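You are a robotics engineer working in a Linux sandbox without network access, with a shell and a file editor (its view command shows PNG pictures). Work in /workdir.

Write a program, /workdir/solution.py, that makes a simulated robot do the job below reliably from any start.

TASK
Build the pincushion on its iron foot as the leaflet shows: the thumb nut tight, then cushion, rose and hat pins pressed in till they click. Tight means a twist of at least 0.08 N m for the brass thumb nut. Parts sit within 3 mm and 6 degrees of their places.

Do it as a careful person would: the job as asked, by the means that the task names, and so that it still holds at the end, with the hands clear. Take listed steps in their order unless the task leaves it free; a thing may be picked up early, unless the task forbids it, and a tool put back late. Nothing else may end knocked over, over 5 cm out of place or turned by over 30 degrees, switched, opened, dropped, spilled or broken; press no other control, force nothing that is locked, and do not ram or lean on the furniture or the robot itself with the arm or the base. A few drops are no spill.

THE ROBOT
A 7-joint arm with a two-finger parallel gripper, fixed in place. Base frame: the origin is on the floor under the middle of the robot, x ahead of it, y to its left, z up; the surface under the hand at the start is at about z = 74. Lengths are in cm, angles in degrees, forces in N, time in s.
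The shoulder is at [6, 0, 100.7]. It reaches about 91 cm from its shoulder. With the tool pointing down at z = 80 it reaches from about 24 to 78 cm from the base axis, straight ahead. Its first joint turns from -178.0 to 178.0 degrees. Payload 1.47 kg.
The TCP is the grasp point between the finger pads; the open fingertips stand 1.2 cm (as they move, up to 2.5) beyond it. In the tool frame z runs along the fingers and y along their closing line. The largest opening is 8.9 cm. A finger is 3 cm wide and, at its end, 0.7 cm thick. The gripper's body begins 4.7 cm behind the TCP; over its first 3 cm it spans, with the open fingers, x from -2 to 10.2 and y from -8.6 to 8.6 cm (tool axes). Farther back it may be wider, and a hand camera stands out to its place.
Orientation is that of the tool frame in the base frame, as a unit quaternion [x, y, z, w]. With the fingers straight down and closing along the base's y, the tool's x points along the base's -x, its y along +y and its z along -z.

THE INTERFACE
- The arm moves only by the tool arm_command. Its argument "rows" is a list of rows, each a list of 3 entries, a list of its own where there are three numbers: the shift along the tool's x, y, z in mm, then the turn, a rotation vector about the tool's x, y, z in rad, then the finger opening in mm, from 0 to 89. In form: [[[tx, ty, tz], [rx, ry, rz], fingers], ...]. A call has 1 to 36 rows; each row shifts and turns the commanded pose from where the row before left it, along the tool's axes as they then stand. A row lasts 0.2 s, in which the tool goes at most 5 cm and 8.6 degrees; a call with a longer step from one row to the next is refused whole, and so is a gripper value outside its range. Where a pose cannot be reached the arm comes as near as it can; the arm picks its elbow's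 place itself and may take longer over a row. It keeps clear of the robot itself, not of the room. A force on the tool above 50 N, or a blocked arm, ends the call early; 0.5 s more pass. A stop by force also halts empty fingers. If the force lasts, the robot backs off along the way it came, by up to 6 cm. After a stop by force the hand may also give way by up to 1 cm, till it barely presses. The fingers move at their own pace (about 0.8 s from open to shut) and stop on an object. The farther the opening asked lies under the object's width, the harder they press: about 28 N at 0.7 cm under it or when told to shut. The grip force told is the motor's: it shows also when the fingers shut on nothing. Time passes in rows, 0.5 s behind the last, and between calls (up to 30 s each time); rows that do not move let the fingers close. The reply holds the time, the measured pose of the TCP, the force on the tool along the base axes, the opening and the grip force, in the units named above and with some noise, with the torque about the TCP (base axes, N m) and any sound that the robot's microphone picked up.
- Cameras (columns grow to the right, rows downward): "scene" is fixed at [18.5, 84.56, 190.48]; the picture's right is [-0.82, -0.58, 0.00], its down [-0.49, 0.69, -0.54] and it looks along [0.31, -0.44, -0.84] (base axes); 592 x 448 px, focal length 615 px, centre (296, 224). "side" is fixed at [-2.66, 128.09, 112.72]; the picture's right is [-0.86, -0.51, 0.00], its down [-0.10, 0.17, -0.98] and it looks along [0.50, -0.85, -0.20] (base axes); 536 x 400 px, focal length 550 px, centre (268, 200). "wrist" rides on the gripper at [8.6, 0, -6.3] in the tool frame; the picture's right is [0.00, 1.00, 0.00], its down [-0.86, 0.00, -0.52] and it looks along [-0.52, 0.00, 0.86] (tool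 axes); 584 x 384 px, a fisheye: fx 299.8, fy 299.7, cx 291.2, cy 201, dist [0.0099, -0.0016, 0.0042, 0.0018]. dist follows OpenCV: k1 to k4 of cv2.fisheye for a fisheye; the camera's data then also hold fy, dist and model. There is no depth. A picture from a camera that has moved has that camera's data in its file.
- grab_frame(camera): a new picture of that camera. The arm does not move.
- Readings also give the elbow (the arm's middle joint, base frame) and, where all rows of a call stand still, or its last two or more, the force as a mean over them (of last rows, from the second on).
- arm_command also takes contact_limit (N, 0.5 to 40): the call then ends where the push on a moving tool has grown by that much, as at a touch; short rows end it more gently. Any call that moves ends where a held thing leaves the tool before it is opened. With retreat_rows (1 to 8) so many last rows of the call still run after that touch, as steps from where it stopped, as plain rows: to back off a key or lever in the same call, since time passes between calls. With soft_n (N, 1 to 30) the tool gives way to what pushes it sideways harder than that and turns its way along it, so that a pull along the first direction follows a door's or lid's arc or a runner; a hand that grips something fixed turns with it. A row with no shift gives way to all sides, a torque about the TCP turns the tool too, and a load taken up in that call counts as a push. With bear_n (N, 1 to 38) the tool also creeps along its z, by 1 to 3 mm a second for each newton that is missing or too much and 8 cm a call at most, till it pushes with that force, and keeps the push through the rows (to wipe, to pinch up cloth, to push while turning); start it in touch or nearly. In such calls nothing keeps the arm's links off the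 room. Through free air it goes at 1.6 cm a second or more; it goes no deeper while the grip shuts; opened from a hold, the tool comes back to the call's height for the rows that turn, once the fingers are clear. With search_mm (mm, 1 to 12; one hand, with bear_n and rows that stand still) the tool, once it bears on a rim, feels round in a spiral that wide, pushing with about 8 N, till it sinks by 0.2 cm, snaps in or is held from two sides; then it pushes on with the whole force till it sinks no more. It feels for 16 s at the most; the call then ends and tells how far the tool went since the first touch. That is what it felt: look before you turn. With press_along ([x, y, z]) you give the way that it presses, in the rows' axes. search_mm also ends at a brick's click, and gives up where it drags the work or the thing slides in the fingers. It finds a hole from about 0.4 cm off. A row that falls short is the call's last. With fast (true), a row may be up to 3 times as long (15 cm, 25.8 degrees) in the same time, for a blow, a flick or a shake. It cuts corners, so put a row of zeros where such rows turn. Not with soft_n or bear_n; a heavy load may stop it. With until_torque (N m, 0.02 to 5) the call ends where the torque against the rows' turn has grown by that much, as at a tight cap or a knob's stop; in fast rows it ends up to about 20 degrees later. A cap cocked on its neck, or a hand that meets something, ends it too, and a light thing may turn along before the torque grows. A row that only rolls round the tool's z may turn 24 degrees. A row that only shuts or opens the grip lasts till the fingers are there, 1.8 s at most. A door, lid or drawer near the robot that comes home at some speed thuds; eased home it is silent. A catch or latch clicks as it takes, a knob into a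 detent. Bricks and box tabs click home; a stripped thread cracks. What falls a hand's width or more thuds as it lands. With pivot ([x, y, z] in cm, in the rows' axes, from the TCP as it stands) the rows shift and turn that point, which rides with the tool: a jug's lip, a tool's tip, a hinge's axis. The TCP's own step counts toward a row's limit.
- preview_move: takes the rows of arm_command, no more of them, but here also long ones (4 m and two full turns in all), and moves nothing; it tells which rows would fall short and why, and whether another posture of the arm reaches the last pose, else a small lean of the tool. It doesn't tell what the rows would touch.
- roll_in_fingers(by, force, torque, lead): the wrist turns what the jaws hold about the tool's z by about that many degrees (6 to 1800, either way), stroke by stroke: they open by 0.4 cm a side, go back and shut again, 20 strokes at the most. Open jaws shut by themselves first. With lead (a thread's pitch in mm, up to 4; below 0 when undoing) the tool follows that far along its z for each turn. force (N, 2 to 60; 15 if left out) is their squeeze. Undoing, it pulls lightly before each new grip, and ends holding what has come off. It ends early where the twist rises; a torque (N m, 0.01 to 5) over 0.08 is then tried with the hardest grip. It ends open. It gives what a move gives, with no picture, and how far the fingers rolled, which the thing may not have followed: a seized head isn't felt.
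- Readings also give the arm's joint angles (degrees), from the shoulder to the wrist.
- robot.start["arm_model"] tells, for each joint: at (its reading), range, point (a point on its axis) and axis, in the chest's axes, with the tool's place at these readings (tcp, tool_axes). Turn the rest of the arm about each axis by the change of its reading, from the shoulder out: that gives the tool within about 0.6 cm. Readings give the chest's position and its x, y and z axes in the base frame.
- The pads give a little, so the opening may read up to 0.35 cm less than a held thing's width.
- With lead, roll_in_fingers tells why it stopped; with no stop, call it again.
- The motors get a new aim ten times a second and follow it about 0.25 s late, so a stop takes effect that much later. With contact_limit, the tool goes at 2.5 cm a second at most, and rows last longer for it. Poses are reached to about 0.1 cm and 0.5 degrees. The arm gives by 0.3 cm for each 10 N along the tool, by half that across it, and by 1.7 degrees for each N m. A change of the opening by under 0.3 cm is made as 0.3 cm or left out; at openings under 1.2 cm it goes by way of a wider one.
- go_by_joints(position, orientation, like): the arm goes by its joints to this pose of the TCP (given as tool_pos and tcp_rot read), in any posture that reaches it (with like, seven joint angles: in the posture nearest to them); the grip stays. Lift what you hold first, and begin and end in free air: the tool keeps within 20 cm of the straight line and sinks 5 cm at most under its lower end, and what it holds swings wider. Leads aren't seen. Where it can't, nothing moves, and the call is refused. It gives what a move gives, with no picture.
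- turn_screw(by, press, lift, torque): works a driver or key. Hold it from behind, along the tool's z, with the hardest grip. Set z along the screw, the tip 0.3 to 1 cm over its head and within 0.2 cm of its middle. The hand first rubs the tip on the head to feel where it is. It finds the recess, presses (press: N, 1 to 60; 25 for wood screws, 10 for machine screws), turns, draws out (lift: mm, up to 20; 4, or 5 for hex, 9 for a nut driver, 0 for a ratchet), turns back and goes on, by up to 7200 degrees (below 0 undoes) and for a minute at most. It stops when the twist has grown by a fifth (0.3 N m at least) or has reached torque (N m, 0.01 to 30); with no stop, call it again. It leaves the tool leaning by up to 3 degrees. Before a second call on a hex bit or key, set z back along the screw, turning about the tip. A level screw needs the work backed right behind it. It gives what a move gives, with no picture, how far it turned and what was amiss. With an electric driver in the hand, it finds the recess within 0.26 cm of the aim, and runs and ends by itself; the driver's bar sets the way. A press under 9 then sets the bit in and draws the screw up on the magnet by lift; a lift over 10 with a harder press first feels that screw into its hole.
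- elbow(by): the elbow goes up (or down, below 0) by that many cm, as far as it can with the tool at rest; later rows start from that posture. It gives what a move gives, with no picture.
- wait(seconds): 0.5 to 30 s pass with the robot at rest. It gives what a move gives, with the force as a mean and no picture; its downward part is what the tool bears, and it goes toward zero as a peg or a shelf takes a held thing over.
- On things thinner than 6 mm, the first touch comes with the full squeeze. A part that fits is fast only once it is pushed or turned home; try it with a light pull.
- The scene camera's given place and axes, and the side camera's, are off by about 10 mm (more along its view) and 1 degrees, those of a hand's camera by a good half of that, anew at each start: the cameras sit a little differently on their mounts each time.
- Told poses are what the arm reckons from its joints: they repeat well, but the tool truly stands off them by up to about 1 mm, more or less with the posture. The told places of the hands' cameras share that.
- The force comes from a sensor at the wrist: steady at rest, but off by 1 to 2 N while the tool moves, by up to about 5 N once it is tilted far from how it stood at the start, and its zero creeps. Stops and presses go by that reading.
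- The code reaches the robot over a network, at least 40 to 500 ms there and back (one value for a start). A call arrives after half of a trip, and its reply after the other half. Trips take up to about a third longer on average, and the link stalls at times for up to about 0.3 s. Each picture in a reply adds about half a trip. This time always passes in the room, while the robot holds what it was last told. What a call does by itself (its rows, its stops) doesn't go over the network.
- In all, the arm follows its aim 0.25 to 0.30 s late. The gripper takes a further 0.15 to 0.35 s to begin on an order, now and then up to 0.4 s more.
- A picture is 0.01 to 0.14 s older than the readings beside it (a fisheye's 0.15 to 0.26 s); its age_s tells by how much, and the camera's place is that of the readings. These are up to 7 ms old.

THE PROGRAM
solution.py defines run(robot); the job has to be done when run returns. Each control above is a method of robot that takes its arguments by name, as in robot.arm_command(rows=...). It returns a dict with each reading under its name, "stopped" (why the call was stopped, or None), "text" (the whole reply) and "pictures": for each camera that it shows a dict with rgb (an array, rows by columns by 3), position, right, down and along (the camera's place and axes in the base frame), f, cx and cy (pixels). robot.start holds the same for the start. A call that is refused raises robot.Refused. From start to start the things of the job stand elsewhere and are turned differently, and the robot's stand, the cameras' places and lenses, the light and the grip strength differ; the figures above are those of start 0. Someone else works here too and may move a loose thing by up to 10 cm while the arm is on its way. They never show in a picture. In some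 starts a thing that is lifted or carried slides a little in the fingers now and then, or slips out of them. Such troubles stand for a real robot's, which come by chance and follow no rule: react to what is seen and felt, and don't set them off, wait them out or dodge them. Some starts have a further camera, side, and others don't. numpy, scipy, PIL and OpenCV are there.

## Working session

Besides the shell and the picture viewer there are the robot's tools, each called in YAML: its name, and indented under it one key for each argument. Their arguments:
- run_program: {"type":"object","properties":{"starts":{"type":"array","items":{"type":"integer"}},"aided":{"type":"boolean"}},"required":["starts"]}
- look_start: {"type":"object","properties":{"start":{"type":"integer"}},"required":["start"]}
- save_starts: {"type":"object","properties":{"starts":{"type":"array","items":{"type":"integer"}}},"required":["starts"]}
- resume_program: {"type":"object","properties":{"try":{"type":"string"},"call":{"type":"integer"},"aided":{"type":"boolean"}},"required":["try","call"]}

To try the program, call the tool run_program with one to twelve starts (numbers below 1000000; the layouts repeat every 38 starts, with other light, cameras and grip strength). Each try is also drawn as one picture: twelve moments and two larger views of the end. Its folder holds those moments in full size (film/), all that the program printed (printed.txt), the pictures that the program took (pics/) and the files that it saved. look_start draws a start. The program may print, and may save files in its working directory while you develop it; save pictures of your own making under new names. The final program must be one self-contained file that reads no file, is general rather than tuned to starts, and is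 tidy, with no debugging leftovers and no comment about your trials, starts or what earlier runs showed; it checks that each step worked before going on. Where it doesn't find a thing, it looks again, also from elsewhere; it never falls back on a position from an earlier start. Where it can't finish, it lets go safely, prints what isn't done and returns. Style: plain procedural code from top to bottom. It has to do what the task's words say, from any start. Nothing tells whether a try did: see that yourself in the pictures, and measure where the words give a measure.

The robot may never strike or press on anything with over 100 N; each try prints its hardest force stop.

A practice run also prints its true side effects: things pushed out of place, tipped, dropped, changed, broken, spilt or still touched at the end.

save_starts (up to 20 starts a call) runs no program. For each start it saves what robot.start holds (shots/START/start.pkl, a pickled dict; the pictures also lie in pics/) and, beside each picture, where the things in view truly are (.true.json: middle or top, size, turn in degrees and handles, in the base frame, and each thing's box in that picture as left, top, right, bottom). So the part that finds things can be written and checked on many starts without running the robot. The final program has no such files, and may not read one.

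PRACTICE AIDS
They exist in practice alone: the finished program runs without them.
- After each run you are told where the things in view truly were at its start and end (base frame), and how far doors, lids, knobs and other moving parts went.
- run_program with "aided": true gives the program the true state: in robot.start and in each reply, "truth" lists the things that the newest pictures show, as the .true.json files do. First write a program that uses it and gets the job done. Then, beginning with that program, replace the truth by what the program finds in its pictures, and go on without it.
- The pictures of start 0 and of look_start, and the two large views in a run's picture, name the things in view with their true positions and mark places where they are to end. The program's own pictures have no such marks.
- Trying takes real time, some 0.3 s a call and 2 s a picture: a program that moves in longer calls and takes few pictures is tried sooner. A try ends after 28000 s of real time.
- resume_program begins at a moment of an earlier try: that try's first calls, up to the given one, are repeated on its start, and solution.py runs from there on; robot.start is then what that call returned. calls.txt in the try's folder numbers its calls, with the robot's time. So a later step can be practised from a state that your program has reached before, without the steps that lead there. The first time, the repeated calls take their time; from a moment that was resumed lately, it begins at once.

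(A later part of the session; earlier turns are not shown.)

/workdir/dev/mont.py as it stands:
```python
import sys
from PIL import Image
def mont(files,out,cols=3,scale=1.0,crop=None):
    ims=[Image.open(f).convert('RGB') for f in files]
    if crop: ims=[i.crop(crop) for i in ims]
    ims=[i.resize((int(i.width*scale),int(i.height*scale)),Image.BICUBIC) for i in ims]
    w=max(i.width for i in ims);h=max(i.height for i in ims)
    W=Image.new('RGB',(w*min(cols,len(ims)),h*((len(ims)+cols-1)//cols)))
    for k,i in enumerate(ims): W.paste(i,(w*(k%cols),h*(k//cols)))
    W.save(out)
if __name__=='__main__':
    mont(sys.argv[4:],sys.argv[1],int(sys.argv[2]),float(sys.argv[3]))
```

View /tmp/a.png

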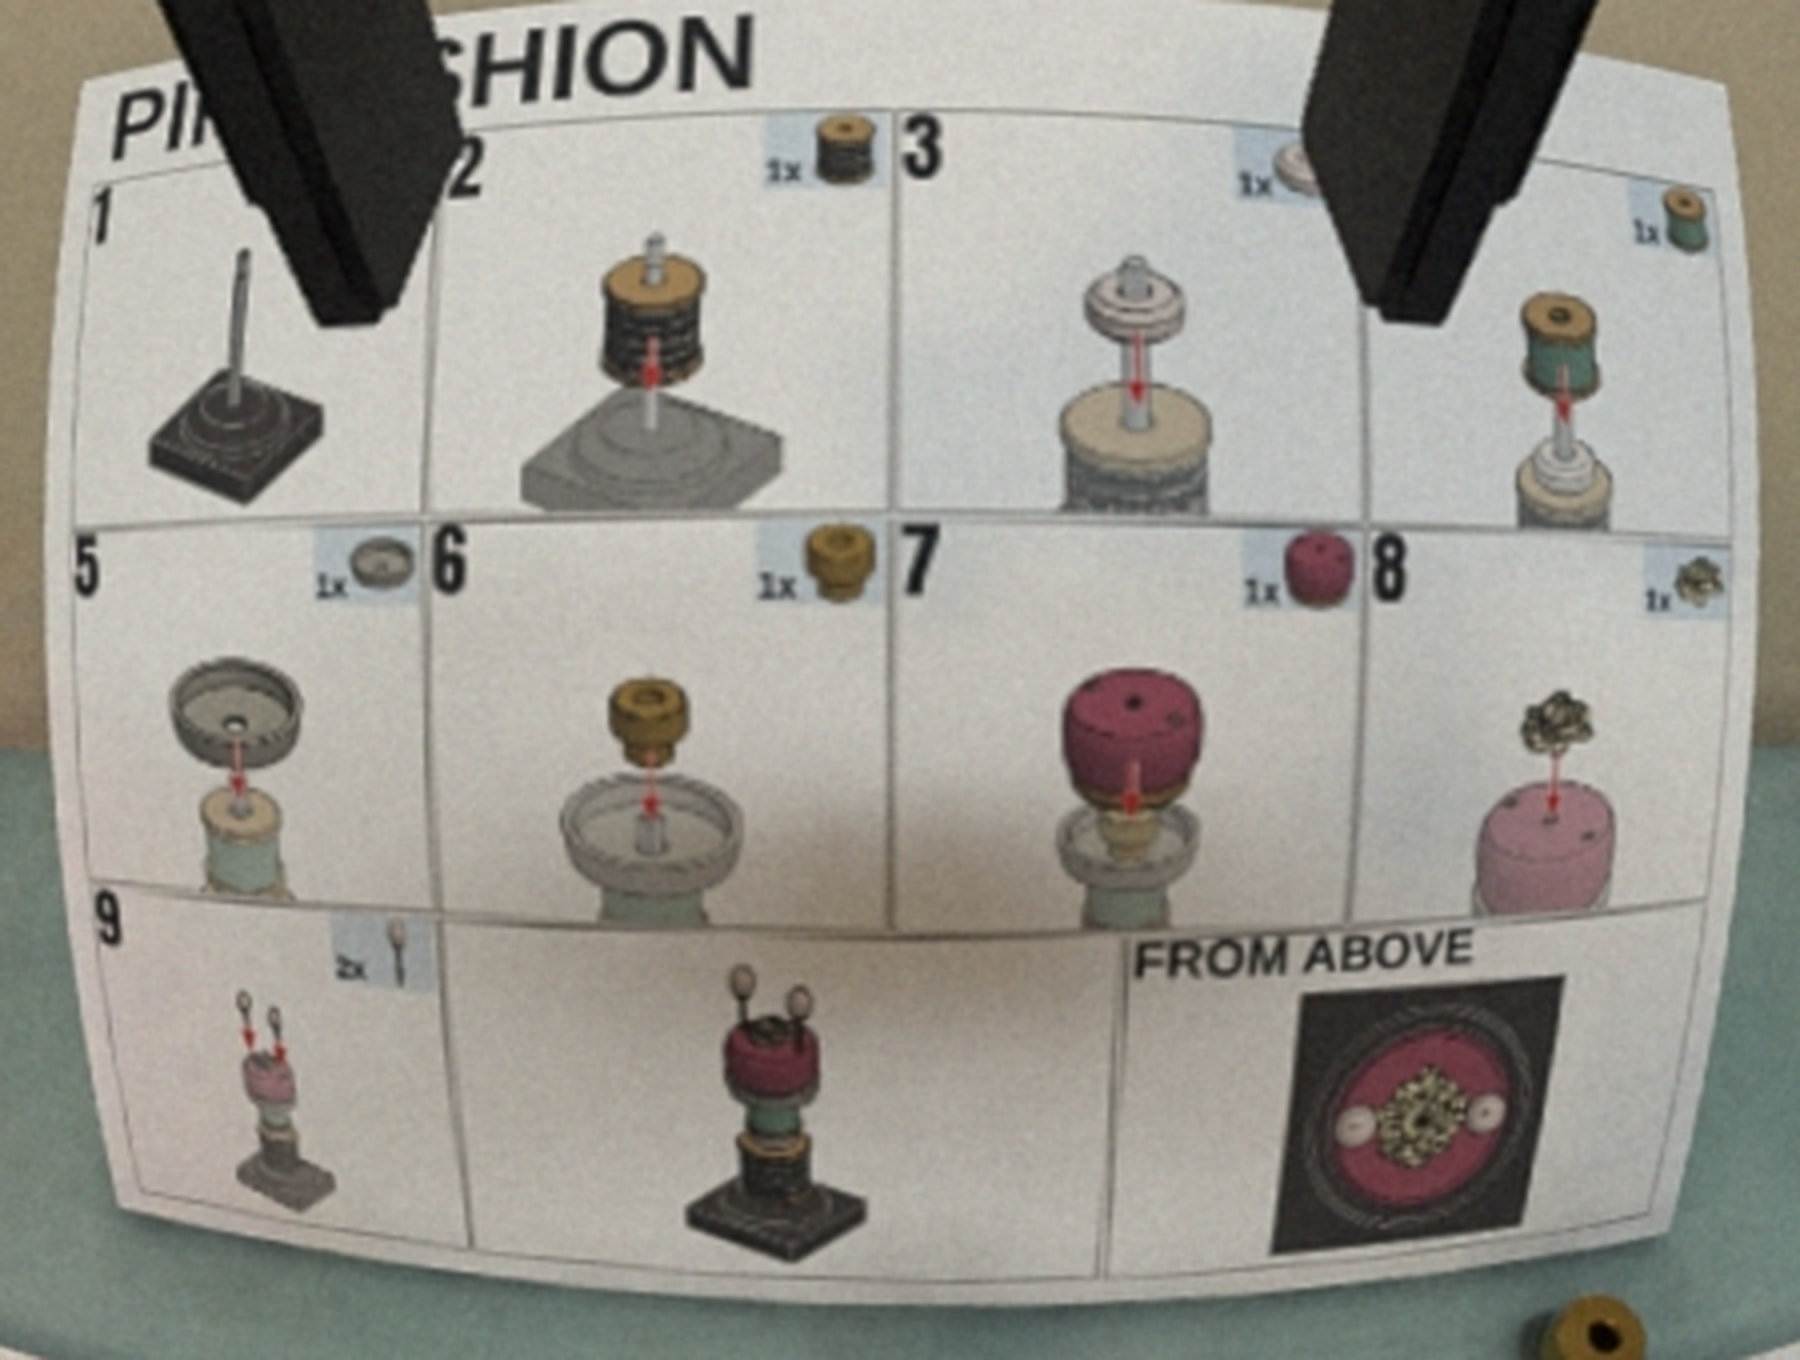

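```bash
cd /workdir; cat > dev/kin.py <<'EOF'
import numpy as np, pickle, json
from scipy.spatial.transform import Rotation as Rot
def truth(s):
    th={}
    for c in ['scene','wrist','side']:
        try: d=json.load(open(f'/workdir/shots/{s}/pics/000_{c}.true.json'))
        except: continue
        for t in d['things']:
            th[(t['name'],tuple(t.get('centre',[0])))]=t
    return list(th.values())
def start(s): return pickle.load(open(f'/workdir/shots/{s}/start.pkl','rb'))
EOF
python3 -c "
import sys; sys.path.insert(0,'dev')
from kin import *
for s in range(38):
    st=start(s); w=st['pictures']['wrist']
    R=Rot.from_quat(st['tcp_rot']).as_matrix()
    far=[(t['name'].split()[-1],round(float(np.hypot(t['centre'][0]-6,t['centre'][1])),1)) for t in truth(s) if np.hypot(t['centre'][0]-6,t['centre'][1])>69 and 'leaf' not in t['name']]
    print(s,w['rgb'].shape,w['f'],w['cx'],w['cy'],np.round(R.T@(w['position']-st['tool_pos']),2),np.round(R.T@w['along'],3),np.round(st['joint angles']),st['arm_model']['point'][0],far)
"; python3 dev/mont.py /tmp/a.png 5 0.65 $(for i in $(seq 0 19); do echo shots/$i/pics/000_wrist.png; done)
```

```text
0 (384, 584, 3) 299.8 291.2 201.0 [ 8.67  0.09 -6.34] [-0.517 -0.     0.856] [-35. -22.  15. 129.   6.  73. 158.] [6.0, 0.0, 0.0] [('bobbin', 69.8), ('collar', 69.0), ('bobbin', 70.6)]
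1 (384, 584, 3) 299.8 291.2 201.0 [ 8.56 -0.05 -6.33] [-0.518  0.001  0.856] [-109.  -49.   74.  102.   46.   94.  141.] [6.0, 0.0, 0.0] [('bobbin', 75.6), ('collar', 70.6)]
2 (384, 584, 3) 299.8 291.2 201.0 [ 8.57 -0.08 -6.32] [-0.519 -0.001  0.855] [  63.  -34.  -28.  128.  -15.   84. -139.] [6.0, 0.0, 0.0] [('collar', 70.8), ('nut', 70.9)]
3 (384, 584, 3) 299.8 291.2 201.0 [ 8.55  0.   -6.31] [-0.518  0.002  0.855] [  56.  -18.  -37.  122.  -11.   73. -156.] [6.0, 0.0, 0.0] [('collar', 70.7), ('bobbin', 71.1)]
4 (384, 584, 3) 299.8 291.2 201.0 [ 8.6   0.09 -6.3 ] [-0.516 -0.001  0.856] [  71.  -36.  -35.  119.  -20.   92. -139.] [6.0, 0.0, 0.0] [('bobbin', 70.0), ('collar', 72.3), ('nut', 71.0)]
5 (384, 584, 3) 299.8 291.2 201.0 [ 8.7  -0.05 -6.35] [-0.516  0.002  0.857] [  78.  -53.  -42.  120.  -33.  102. -138.] [6.0, 0.0, 0.0] [('bobbin', 69.8), ('collar', 70.1)]
6 (384, 584, 3) 299.8 291.2 201.0 [ 8.67  0.02 -6.34] [-0.518  0.001  0.855] [  70.   -5.    2.  113.    0.   72. -108.] [6.0, 0.0, 0.0] [('bobbin', 71.3), ('collar', 75.4)]
7 (384, 584, 3) 299.8 291.2 201.0 [ 8.63 -0.09 -6.33] [-0.518  0.002  0.856] [  88.  -40.  -64.  121.  -36.   80. -143.] [6.0, 0.0, 0.0] [('bobbin', 74.6)]
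8 (384, 584, 3) 299.8 291.2 201.0 [ 8.58  0.08 -6.32] [-0.517 -0.     0.856] [  56.   -8.    0.  105.    0.   83. -124.] [6.0, 0.0, 0.0] []
9 (384, 584, 3) 299.8 291.2 201.0 [ 8.73  0.03 -6.27] [-0.518  0.001  0.856] [  76.  -47.  -44.  120.  -31.   97. -141.] [6.0, 0.0, 0.0] []
10 (384, 584, 3) 299.8 291.2 201.0 [ 8.69  0.03 -6.34] [-0.518 -0.     0.856] [  29.    1.    4.   96.   -0.   83. -147.] [6.0, 0.0, 0.0] [('bobbin', 79.6), ('nut', 71.3)]
11 (384, 584, 3) 299.8 291.2 201.0 [ 8.54  0.05 -6.35] [-0.516  0.001  0.856] [  50.  -19.  -36.  119.  -11.   76. -161.] [6.0, 0.0, 0.0] [('bobbin', 69.1)]
12 (384, 584, 3) 299.8 291.2 201.0 [ 8.69  0.   -6.34] [-0.517  0.003  0.856] [-40. -11.   6. 108.   1.  83. 146.] [6.0, 0.0, 0.0] [('bobbin', 73.3), ('bobbin', 69.6)]
13 (384, 584, 3) 299.8 291.2 201.0 [ 8.71 -0.05 -6.33] [-0.517 -0.002  0.856] [  55.  -17.    2.  127.    1.   70. -123.] [6.0, 0.0, 0.0] []
14 (384, 584, 3) 299.8 291.2 201.0 [ 8.61  0.13 -6.33] [-0.517  0.001  0.856] [-94. -53.  51. 122.  39.  96. 128.] [6.0, 0.0, 0.0] [('bobbin', 72.0), ('collar', 70.2)]
15 (384, 584, 3) 299.8 291.2 201.0 [ 8.52  0.01 -6.32] [-0.516  0.001  0.856] [-56.   2.  15.  99.  -0.  80. 139.] [6.0, 0.0, 0.0] []
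16 (384, 584, 3) 299.8 291.2 201.0 [ 8.56 -0.1  -6.28] [-0.518 -0.     0.856] [  34.    2.    4.  108.   -0.   71. -142.] [6.0, 0.0, 0.0] [('bobbin', 69.0), ('bobbin', 76.5)]
17 (384, 584, 3) 299.8 291.2 201.0 [ 8.53 -0.08 -6.31] [-0.517  0.001  0.856] [  37.   -6.    0.  106.    0.   80. -143.] [6.0, 0.0, 0.0] []
18 (384, 584, 3) 299.8 291.2 201.0 [ 8.53 -0.01 -6.32] [-0.517 -0.001  0.856] [-94. -45.  51. 112.  33.  98. 133.] [6.0, 0.0, 0.0] [('bobbin', 70.4)]
19 (384, 584, 3) 299.8 291.2 201.0 [ 8.66  0.07 -6.24] [-0.517  0.002  0.856] [  28.    0.    0.   96.   -0.   84. -151.] [6.0, 0.0, 0.0] [('bobbin', 71.8), ('bobbin', 70.8), ('nut', 72.3)]
20 (384, 584, 3) 299.8 291.2 201.0 [ 8.51  0.01 -6.29] [-0.517  0.     0.856] [-43. -13.  12. 108.   3.  85. 148.] [6.0, 0.0, 0.0] [('t-shirt', 69.2)]
21 (384, 584, 3) 299.8 291.2 201.0 [ 8.51 -0.07 -6.32] [-0.515 -0.001  0.857] [  68.  -33.  -60.  125.  -29.   75. -159.] [6.0, 0.0, 0.0] []
22 (384, 584, 3) 299.8 291.2 201.0 [ 8.63  0.12 -6.34] [-0.518 -0.001  0.856] [  65.  -35.  -33.  132.  -19.   79. -140.] [6.0, 0.0, 0.0] [('nut', 72.9)]
23 (384, 584, 3) 299.8 291.2 201.0 [ 8.65 -0.07 -6.32] [-0.518 -0.     0.856] [  89.  -37.  -60.  117.  -32.   84. -143.] [6.0, 0.0, 0.0] []
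24 (384, 584, 3) 299.8 291.2 201.0 [ 8.62  0.08 -6.29] [-0.516 -0.     0.856] [  98.  -28.  -75.  107.  -27.   82. -150.] [6.0, 0.0, 0.0] [('bobbin', 72.2), ('bobbin', 71.9), ('cushion', 69.2)]
25 (384, 584, 3) 299.8 291.2 201.0 [ 8.69  0.06 -6.31] [-0.517  0.     0.856] [  67.  -22.  -35.  129.  -13.   70. -142.] [6.0, 0.0, 0.0] [('bobbin', 75.5), ('collar', 81.6)]
26 (384, 584, 3) 299.8 291.2 201.0 [ 8.7  -0.1  -6.31] [-0.517  0.001  0.856] [  72.  -52.  -50.  125.  -38.   94. -148.] [6.0, 0.0, 0.0] [('collar', 70.1), ('bobbin', 70.6), ('nut', 70.3)]
27 (384, 584, 3) 299.8 291.2 201.0 [ 8.68  0.03 -6.32] [-0.517 -0.002  0.856] [  27.    1.    4.   96.    0.   83. -149.] [6.0, 0.0, 0.0] [('bobbin', 76.2), ('bobbin', 72.2)]
28 (384, 584, 3) 299.8 291.2 201.0 [ 8.59 -0.03 -6.29] [-0.518  0.001  0.855] [  52.    4.    1.   91.   -0.   85. -127.] [6.0, 0.0, 0.0] [('bobbin', 76.2), ('collar', 72.4)]
29 (384, 584, 3) 299.8 291.2 201.0 [ 8.75 -0.02 -6.33] [-0.517 -0.001  0.856] [  70.  -28.  -41.  127.  -19.   75. -142.] [6.0, 0.0, 0.0] [('nut', 69.1)]
30 (384, 584, 3) 299.8 291.2 201.0 [ 8.63  0.12 -6.32] [-0.518 -0.     0.855] [  51.  -13.    1.  124.    0.   69. -128.] [6.0, 0.0, 0.0] [('collar', 71.6)]
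31 (384, 584, 3) 299.8 291.2 201.0 [ 8.64  0.11 -6.29] [-0.517 -0.001  0.856] [  49.   -6.    0.  111.    0.   75. -131.] [6.0, 0.0, 0.0] [('bobbin', 78.0), ('collar', 69.5), ('bobbin', 71.8)]
32 (384, 584, 3) 299.8 291.2 201.0 [ 8.63 -0.08 -6.31] [-0.517 -0.     0.856] [  69.  -37.  -35.  122.  -20.   89. -140.] [6.0, 0.0, 0.0] [('bobbin', 74.4), ('collar', 79.8), ('bobbin', 71.4), ('tin', 70.1)]
33 (384, 584, 3) 299.8 291.2 201.0 [ 8.64 -0.06 -6.32] [-0.516 -0.001  0.857] [  56.  -18.  -38.  124.  -12.   71. -156.] [6.0, 0.0, 0.0] [('bobbin', 71.2)]
34 (384, 584, 3) 299.8 291.2 201.0 [ 8.63 -0.13 -6.31] [-0.519 -0.001  0.855] [-45.  -8.  17. 112.   2.  76. 150.] [6.0, 0.0, 0.0] [('bobbin', 70.5), ('bobbin', 71.4), ('t-shirt', 69.1)]
35 (384, 584, 3) 299.8 291.2 201.0 [ 8.57  0.08 -6.36] [-0.516  0.001  0.856] [  77.  -43.  -58.  110.  -35.   94. -156.] [6.0, 0.0, 0.0] []
36 (384, 584, 3) 299.8 291.2 201.0 [ 8.51  0.03 -6.31] [-0.517  0.002  0.856] [-35. -20.  14. 128.   5.  72. 157.] [6.0, 0.0, 0.0] [('bobbin', 70.8), ('collar', 72.6), ('bobbin', 72.8), ('tin', 69.7), ('nut', 73.1)]
37 (384, 584, 3) 299.8 291.2 201.0 [ 8.68 -0.08 -6.32] [-0.517  0.001  0.856] [-87. -52.  49. 123.  36.  95. 133.] [6.0, 0.0, 0.0] []
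```

View /tmp/a.png

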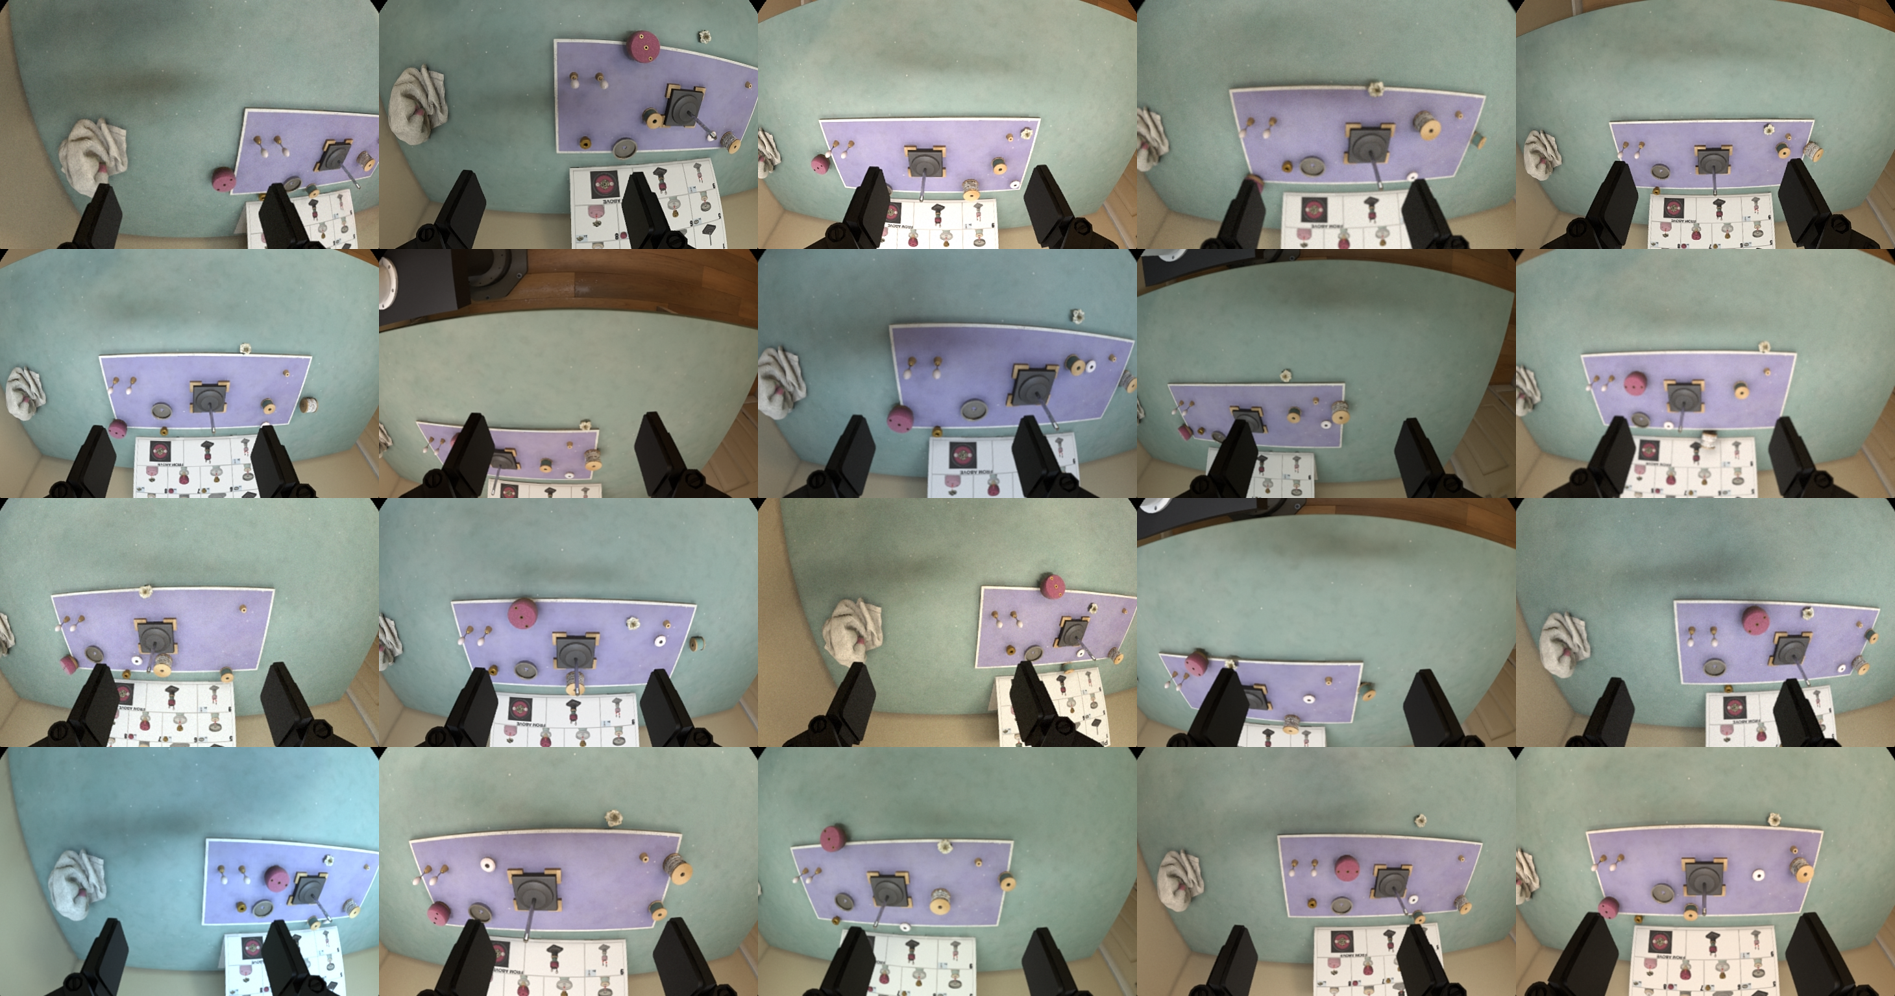

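```bash
cd /workdir; python3 -c "
import sys; sys.path.insert(0,'dev')
from kin import *
log=pickle.load(open('runs/005_start0/log.pkl','rb'))
for tag,r in log:
    st=r['at']; w=r['pictures']['wrist']
    R=Rot.from_quat(st['tcp_rot']).as_matrix()
    print(np.round(R.T@(w['position']-st['tool_pos']),2),np.round(R.T@w['along'],4),np.round(R.T@w['right'],4), w['age_s'])
print(log[0][1]['at'].keys())
print(log[1][1]['at'])
# zero configuration
def rot(ax,a): return Rot.from_rotvec(np.array(ax)/np.linalg.norm(ax)*np.radians(a)).as_matrix()
for s in (0,1,9):
    m=start(s)['arm_model']
    P=[np.array(p) for p in m['point']]+[np.array(m['tcp'])]; A=[np.array(a) for a in m['axis']]; T=np.array(m['tool_axes']).T
    for j in range(7):
        R=rot(A[j],-m['at'][j]); o=P[j].copy()
        for k in range(j+1,8): P[k]=o+R@(P[k]-o)
        for k in range(j+1,7): A[k]=R@A[k]
        T=R@T
    print(np.round(P,2),np.round(A,3),np.round(T,3))
"
python3 -c "
from PIL import Image
W=Image.new('RGB',(1800,900))
W.paste(Image.open('shots/0/pics/000_side.png').crop((360,0,460,150)).resize((600,900),Image.LANCZOS),(0,0))
W.paste(Image.open('shots/3/pics/000_scene.png').crop((300,0,440,170)).resize((700,850),Image.LANCZOS),(600,0))
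W.paste(Image.open('shots/7/pics/000_side.png').crop((300,0,536,200)).resize((500,424),Image.LANCZOS),(1300,0))
W.paste(Image.open('shots/22/pics/000_side.png').resize((500,400),Image.LANCZOS),(1300,450))
W.save('/tmp/a.png')"
```

```text
[ 8.66  0.13 -6.25] [-0.5162  0.001   0.8564] [ 4.0e-04  1.0e+00 -1.1e-03] 0.218
[ 8.7   0.14 -6.34] [-0.5187  0.001   0.8549] [-0.0012  1.     -0.0019] 0.203
[ 8.71  0.02 -6.29] [-0.5183 -0.0029  0.8552] [-0.0035  1.      0.0014] 0.197
[ 8.68  0.1  -6.34] [-5.171e-01 -8.000e-04  8.560e-01] [-6.e-04  1.e+00  7.e-04] 0.198
[ 8.7   0.09 -6.35] [-0.5171 -0.0014  0.8558] [-8.0e-04  1.0e+00  1.3e-03] 0.192
[ 8.69  0.1  -6.34] [-5.166e-01  4.000e-04  8.563e-01] [ 1.e-04  1.e+00 -3.e-04] 0.22
[ 8.67  0.05 -6.35] [-0.5177 -0.0018  0.8556] [-0.0018  1.      0.0011] 0.204
dict_keys(['stopped', 'text', 'time_s', 'tool_pos', 'tcp_rot', 'contact_force', 'wrist_torque', 'width', 'finger_force', 'joint angles', 'elbow', "joints allow a turn about the tool's z of", 'chest position', 'chest axes', 'truth', 'pictures'])
{'stopped': None, 'text': "time_s: 4.7\ntool_pos: [67.87, 28.14, 102.57]\ntcp_rot: [-0.004, 0.99, 0.001, 0.143]\ncontact_force: [0.1, 0.1, -0.1]\nwrist_torque: [-0.02, 0.02, 0.01]\nwidth: 8.88\nfinger_force: 0.1\njoint angles: [-114.6, -76.6, 68.8, 66.6, 87.0, 98.1, 175.3]\nelbow: [22.2, 23.5, 109.3]\nout of reach, approached as far as the arm can: row 5 (row 5: joint 7 at its end (1 is at the shoulder); short by 1.2 cm and 1.0 degrees)\njoints allow a turn about the tool's z of: [0.0, -350.0]\nchest position: [0.01, -0.0, 100.7]\nchest axes: [[1.0, -0.0001, 0.0], [0.0001, 1.0, 0.0], [0.0, 0.0, 1.0]]", 'time_s': 4.7, 'tool_pos': [67.87, 28.14, 102.57], 'tcp_rot': [-0.004, 0.99, 0.001, 0.143], 'contact_force': [0.1, 0.1, -0.1], 'wrist_torque':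 [-0.02, 0.02, 0.01], 'width': 8.88, 'finger_force': 0.1, 'joint angles': [-114.6, -76.6, 68.8, 66.6, 87.0, 98.1, 175.3], 'elbow': [22.2, 23.5, 109.3], 'out of reach, approached as far as the arm can': 'row 5 (row 5: joint 7 at its end (1 is at the shoulder); short by 1.2 cm and 1.0 degrees)', "joints allow a turn about the tool's z of": [0.0, -350.0], 'chest position': [0.01, -0.0, 100.7], 'chest axes': [[1.0, -0.0001, 0.0], [0.0001, 1.0, 0.0], [0.0, 0.0, 1.0]], 'truth': [{'name': 'lace bobbin', 'centre': [61.4, 42.5, 77.3], 'size': [4.6, 4.4, 4.4], 'yaw': -100.0, 'tilt': 0, 'foot_top_z': [75.1, 79.5]}, {'name': 'pearl collar', 'centre': [55.1, 48.5, 75.7], 'size': [3.0, 2.9, 1.2], 'yaw': 18.0, 'tilt': 0, 'foot_top_z': [75.1, 76.3]}, {'name': 'green ribbon bobbin', 'centre': [71.8, 25.5, 76.6], 'size': [3.6, 3.4, 3.0], 'yaw': -177.0, 'tilt': 0, 'foot_top_z': [75.1, 78.1]}, {'name': 'tart tin', 'centre': [68.8, 17.4, 75.7], 'size': [5.9, 5.9, 1.2], 'yaw': -7.0, 'tilt': 0, 'foot_top_z': [75.1, 76.3]}, {'name': 'brass thumb nut', 'centre': [73.2, 9.7, 75.0], 'size': [2.5, 2.5, 2.1], 'yaw': 106.0, 'tilt': 0, 'foot_top_z': [74.0, 76.1]}, {'name': 'velvet cushion', 'centre': [64.9, -2.6, 75.9], 'size': [5.8, 5.8, 3.8], 'yaw': 142.0, 'tilt': 1, 'foot_top_z': [74.0, 77.9]}, {'name': 'ivory paper rose', 'centre': [47.3, 51.9, 76.2], 'size': [3.0, 3.3, 2.2], 'yaw': 146.0, 'tilt': 0, 'foot_top_z': [75.1, 77.3]}, {'name': 'pearl hat pin', 'centre': [54.0, 8.5, 78.4], 'size': [1.4, 1.4, 6.0], 'yaw': -90.0, 'tilt': 0, 'foot_top_z': [75.4, 81.4]}, {'name': 'pearl hat pin', 'centre': [54.0, 3.7, 78.4], 'size': [1.4, 1.4, 6.0], 'yaw': -90.0, 'tilt': 0, 'foot_top_z': [75.4, 81.4]}, {'name': 'pincushion leaflet', 'centre': [86.4, 26.3, 87.3], 'size': [42.0, 19.3, 26.5], 'yaw': -91.0, 'tilt':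 0, 'foot_top_z': [74.0, 100.5]}, {'name': 'iron foot', 'centre': [59.5, 28.0, 81.7], 'size': [8.4, 8.4, 13.2], 'yaw': -90.0, 'tilt': 0, 'foot_top_z': [75.1, 88.3]}, {'name': 'lilac project board', 'centre': [59.5, 28.0, 75.3], 'size': [56.0, 25.0, 2.6], 'yaw': -90.0, 'tilt': 0, 'foot_top_z': [74.0, 76.6]}], 'pictures': {}}
[[ 6.000e+00  0.000e+00  0.000e+00]
 [ 6.000e+00  0.000e+00  0.000e+00]
 [ 6.000e+00 -0.000e+00  2.930e+01]
 [ 1.125e+01 -1.000e-02  2.930e+01]
 [ 3.500e+00  0.000e+00  6.355e+01]
 [ 3.500e+00  0.000e+00  6.355e+01]
 [-4.100e+00  0.000e+00  7.325e+01]
 [-4.100e+00  0.000e+00  8.823e+01]] [[ 0.  0.  1.]
 [ 0.  1.  0.]
 [-0. -0.  1.]
 [ 0.  1. -0.]
 [ 0.  0.  1.]
 [ 0.  1. -0.]
 [-0.  0.  1.]] [[-1. -0. -0.]
 [ 0. -1.  0.]
 [-0.  0.  1.]]
[[ 6.    0.    0.  ]
 [ 6.    0.    0.  ]
 [ 6.    0.   29.3 ]
 [11.25 -0.   29.3 ]
 [ 3.5   0.   63.55]
 [ 3.5   0.   63.55]
 [-4.1  -0.   73.25]
 [-4.1  -0.   88.22]] [[ 0.  0.  1.]
 [ 0.  1.  0.]
 [ 0. -0.  1.]
 [ 0.  1.  0.]
 [ 0. -0.  1.]
 [ 0.  1.  0.]
 [ 0. -0.  1.]] [[-1. -0.  0.]
 [ 0. -1. -0.]
 [ 0. -0.  1.]]
[[ 6.000e+00  0.000e+00  0.000e+00]
 [ 6.000e+00  0.000e+00  0.000e+00]
 [ 6.000e+00  0.000e+00  2.930e+01]
 [ 1.125e+01 -0.000e+00  2.930e+01]
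 [ 3.490e+00  1.000e-02  6.355e+01]
 [ 3.490e+00  1.000e-02  6.355e+01]
 [-4.100e+00  1.000e-02  7.326e+01]
 [-4.110e+00  1.000e-02  8.824e+01]] [[ 0.  0.  1.]
 [-0.  1.  0.]
 [ 0.  0.  1.]
 [-0.  1. -0.]
 [ 0.  0.  1.]
 [-0.  1. -0.]
 [ 0.  0.  1.]] [[-1.  0.  0.]
 [-0. -1.  0.]
 [ 0.  0.  1.]]
```

View /tmp/a.png

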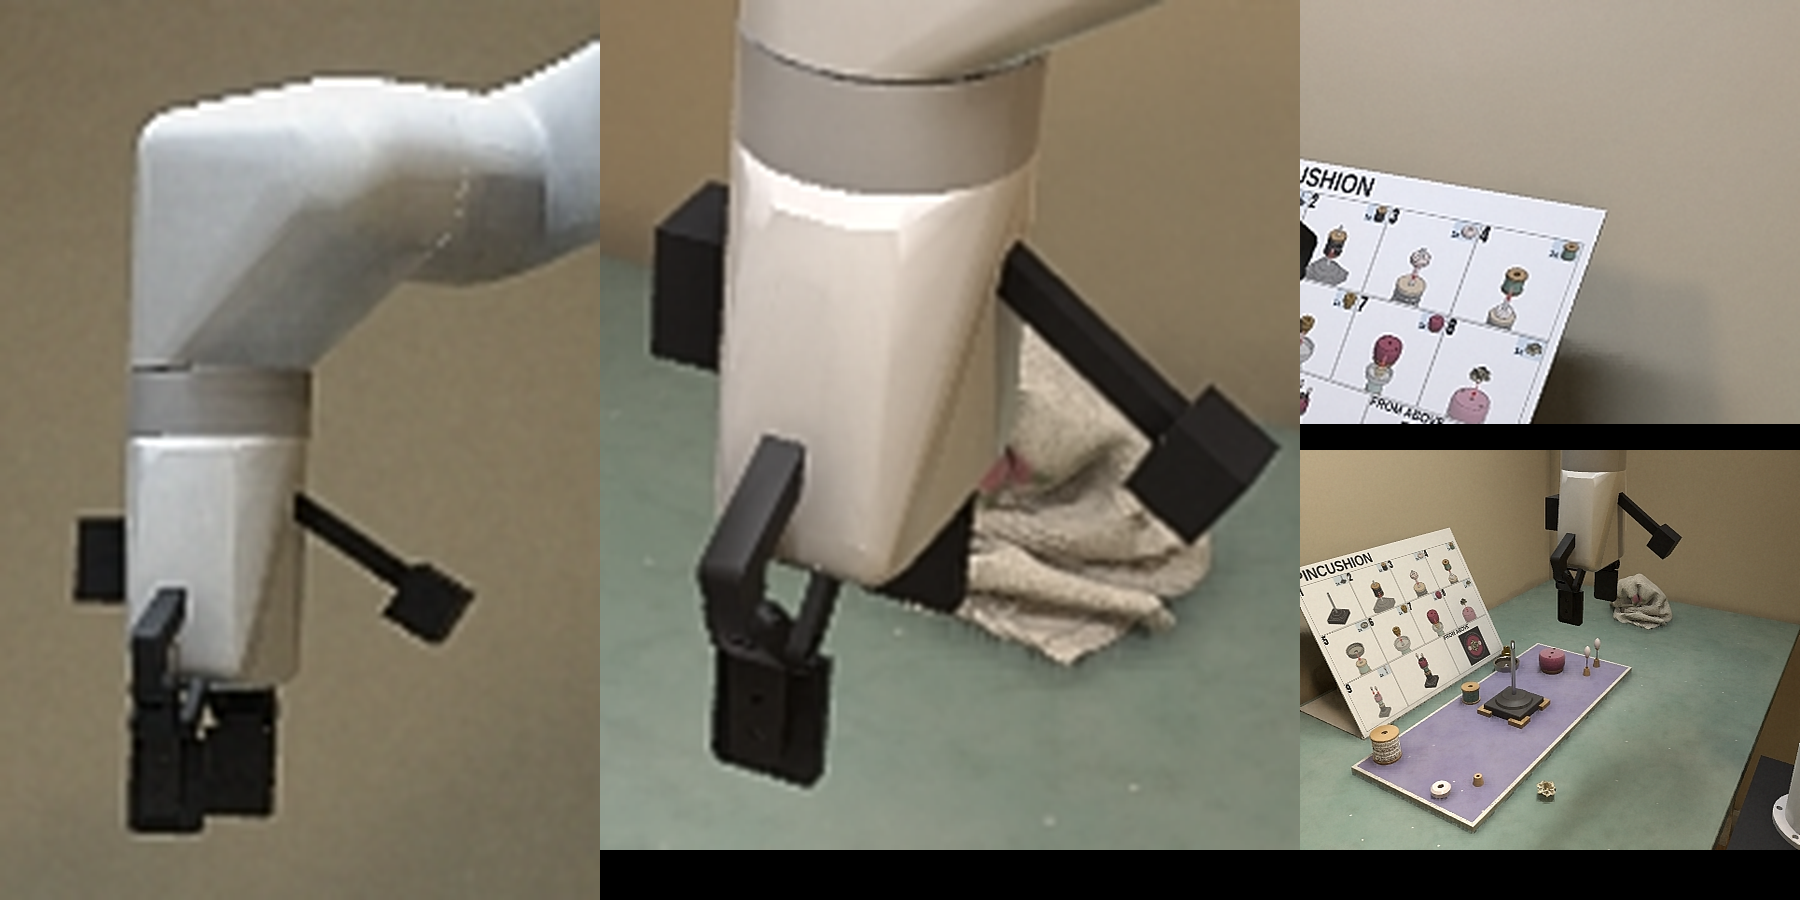

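```bash
cd /workdir; cat > dev/base.py <<'EOF'
import numpy as np, cv2, pickle, time
from scipy.spatial.transform import Rotation as Rot

DOWN = np.diag([-1.0, 1.0, -1.0])
S = {}
def rz(d): return Rot.from_euler('z', d, degrees=True).as_matrix()
def ry(d): return Rot.from_euler('y', d, degrees=True).as_matrix()
def rx(d): return Rot.from_euler('x', d, degrees=True).as_matrix()
def note(r):
    S['r'] = r
    S['p'] = np.array(r['tool_pos'], float)
    S['R'] = Rot.from_quat(r['tcp_rot']).as_matrix()
    S['q'] = np.array(r['joint angles'], float)
    return r
def forward(q):
    m = S['arm']
    q = np.atleast_2d(q)
    n = len(q)
    R = np.tile(np.eye(3), (n, 1, 1)); t = np.tile(S['chest'], (n, 1))
    points, axes = [], []
    for j in range(7):
        o, a = np.array(m['point'][j]), np.array(m['axis'][j]); a = a / np.linalg.norm(a)
        points.append(R @ o + t); axes.append(R @ a)
        R = R @ Rot.from_rotvec(np.radians(q[:, j] - m['at'][j])[:, None] * a).as_matrix()
        t = points[-1] - R @ o
    return R @ np.array(m['tcp']) + t, R @ np.array(m['tool_axes']).T, np.stack(points, 1), np.stack(axes, 1)
def inverse(p, R, seed=None, rounds=30):
    p = np.atleast_2d(p); R = R.reshape(-1, 3, 3); n = len(p)
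    lim = np.array(S['arm']['range'])
    if seed is None:
        w = p - 24 * R[:, :, 2] - S['chest'] - S['arm']['point'][0]
        q = np.tile([0., 15, 0, 85, 0, 70, 0], (n, 1)); q[:, 0] = np.degrees(np.arctan2(w[:, 1], w[:, 0]))
        D = np.swapaxes(forward(q)[1], 1, 2) @ R
        q[:, 6] = np.degrees(np.arctan2(D[:, 1, 0] - D[:, 0, 1], D[:, 0, 0] + D[:, 1, 1]))
    else:
        q = np.array(np.broadcast_to(seed, (n, 7)), float)
    for i in range(rounds):
        p1, R1, pts, axes = forward(q)
        e = np.hstack([p - p1, 25 * Rot.from_matrix(R @ np.swapaxes(R1, 1, 2)).as_rotvec()])
        J = np.concatenate([np.cross(axes, p1[:, None] - pts), 25 * axes], 2)
        w = np.array([1, 1, .3, 1, 1, 1, 1])[:, None]
        dq = (J * w) @ np.linalg.solve(np.swapaxes(J, 1, 2) @ (J * w) + 2 * np.eye(6), e[..., None])
        dq = np.degrees(dq[..., 0])
        q += dq / np.maximum(1, np.abs(dq).max(1, keepdims=True) / 25)
        q[:, :6] = np.clip(q[:, :6], lim[:6, 0] + 4, lim[:6, 1] - 4)
    q[:, 6] = (q[:, 6] + 180) % 360 - 180
    return q, (np.linalg.norm(e, axis=1) < .05) & (np.abs(q[:, 6]) < 170)
def rows_to(p0, R0, p1, R1, g, step=4.0, turn=8.0):
    rv = Rot.from_matrix(R0.T @ R1).as_rotvec()
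    n = int(max(1, np.ceil(np.linalg.norm(p1 - p0) / step), np.ceil(np.degrees(np.linalg.norm(rv)) / turn)))
    rows = []
    R = R0
    for i in range(n):
        rows.append([(R.T @ (p1 - p0) / n * 10).tolist(), (rv / n).tolist(), float(g)])
        R = R @ Rot.from_rotvec(rv / n).as_matrix()
    return rows
def move(robot, p, R=None, g=None, step=4.0, still=0, **kw):
    R = S['R'] if R is None else R
    if g is not None: S['g'] = g
    rows = rows_to(S['p'], S['R'], np.array(p, float), R, S['g'], step)
    rows += [[[0,0,0],[0,0,0],float(S['g'])]] * still
    for i in range(0, len(rows), 36):
        r = note(robot.arm_command(rows=rows[i:i+36], **kw))
        if r['stopped']: break
    return r
def begin(robot):
    note(robot.start); S['g']=89; S['arm']=robot.start['arm_model']; S['chest']=np.array(robot.start['chest position']); S['log']=[]
def goj(robot,p,R):
    q,ok=inverse(np.array(p,float),R)
    if not ok[0]: print('no ik',p,np.round(q)); return False
    try:
        r=note(robot.go_by_joints(position=[float(x) for x in p],orientation=Rot.from_matrix(R).as_quat().tolist(),like=q[0].tolist()))
    except robot.Refused as e:
        print('refused',e); return False
    print('goj',r['time_s'],np.round(p,1),np.round(q[0]),r['joint angles'],r['stopped'],np.round(S['p']-p,2))
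    return True
def snap(robot,tag,cam='wrist'):
    r=robot.grab_frame(camera=cam); r['at']={k:v for k,v in S['r'].items() if k!='truth'}
    S['log'].append((tag,r))
    return r
def dump(): pickle.dump(S['log'],open('log.pkl','wb'))
EOF
cat dev/base.py > solution.py; cat >> solution.py <<'EOF'
def run(robot):
    begin(robot)
    T={}
    for t in robot.start['truth']: T.setdefault(t['name'],t)
    pins=sorted([t['centre'] for t in robot.start['truth'] if t['name']=='pearl hat pin'],key=lambda c:-c[1])
    F=np.array([pins[0][0]+5.5,pins[0][1]+19.5,75.1])
    move(robot,[S['p'][0],S['p'][1],106])
    az=np.degrees(np.arctan2(F[1],F[0]-6))
    for yaw,off,tilt in [(-20,(-5,0,27),0),(-90,(0,0,24),0),(-170,(0,0,26),0),(90,(0,0,24),0),(90,(0,8,22),25),(25,(-10,0,24),-20)]:
        if goj(robot,F+off,rz(az+yaw)@ry(tilt)@DOWN):
            note(robot.wait(seconds=0.5)); snap(robot,'cal')
    items=[(n,np.array(T[n]['centre'])) for n in ['lace bobbin','pearl collar','green ribbon bobbin','tart tin','brass thumb nut','velvet cushion','ivory paper rose'] if n in T]
    items+=[('pin',np.array(pins[0])+[0,0,2]),('rod',F+[0,0,11])]
    for n,c in items:
        az=np.degrees(np.arctan2(c[1],c[0]-6))
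        for yaw,tilt in [(-35,-10),(35,-10),(35,-30)]:
            R=rz(az)@ry(tilt*(1 if np.hypot(c[0]-6,c[1])>66 or tilt<-10 else 0))@rz(yaw)@DOWN
            p=c-R[:,2]*6
            cam=p+R@[8.6,0,-6.3]
            if n!='rod' and min(np.hypot(*(cam-F)[:2]),np.hypot(*((cam+p)/2-F)[:2]))<6: continue
            if n!='rod' and np.hypot(*(p-F)[:2])<12: continue
            if goj(robot,[p[0],p[1],99],R) or goj(robot,[p[0]-5,p[1],99],R):
                r=move(robot,p,R,still=2); print(n,r['joint angles'],r['stopped'],np.round(S['p']-p,2))
                snap(robot,n)
                move(robot,[p[0]-2,p[1],99],R)
    dump()
EOF
```

```text
(no output)
```

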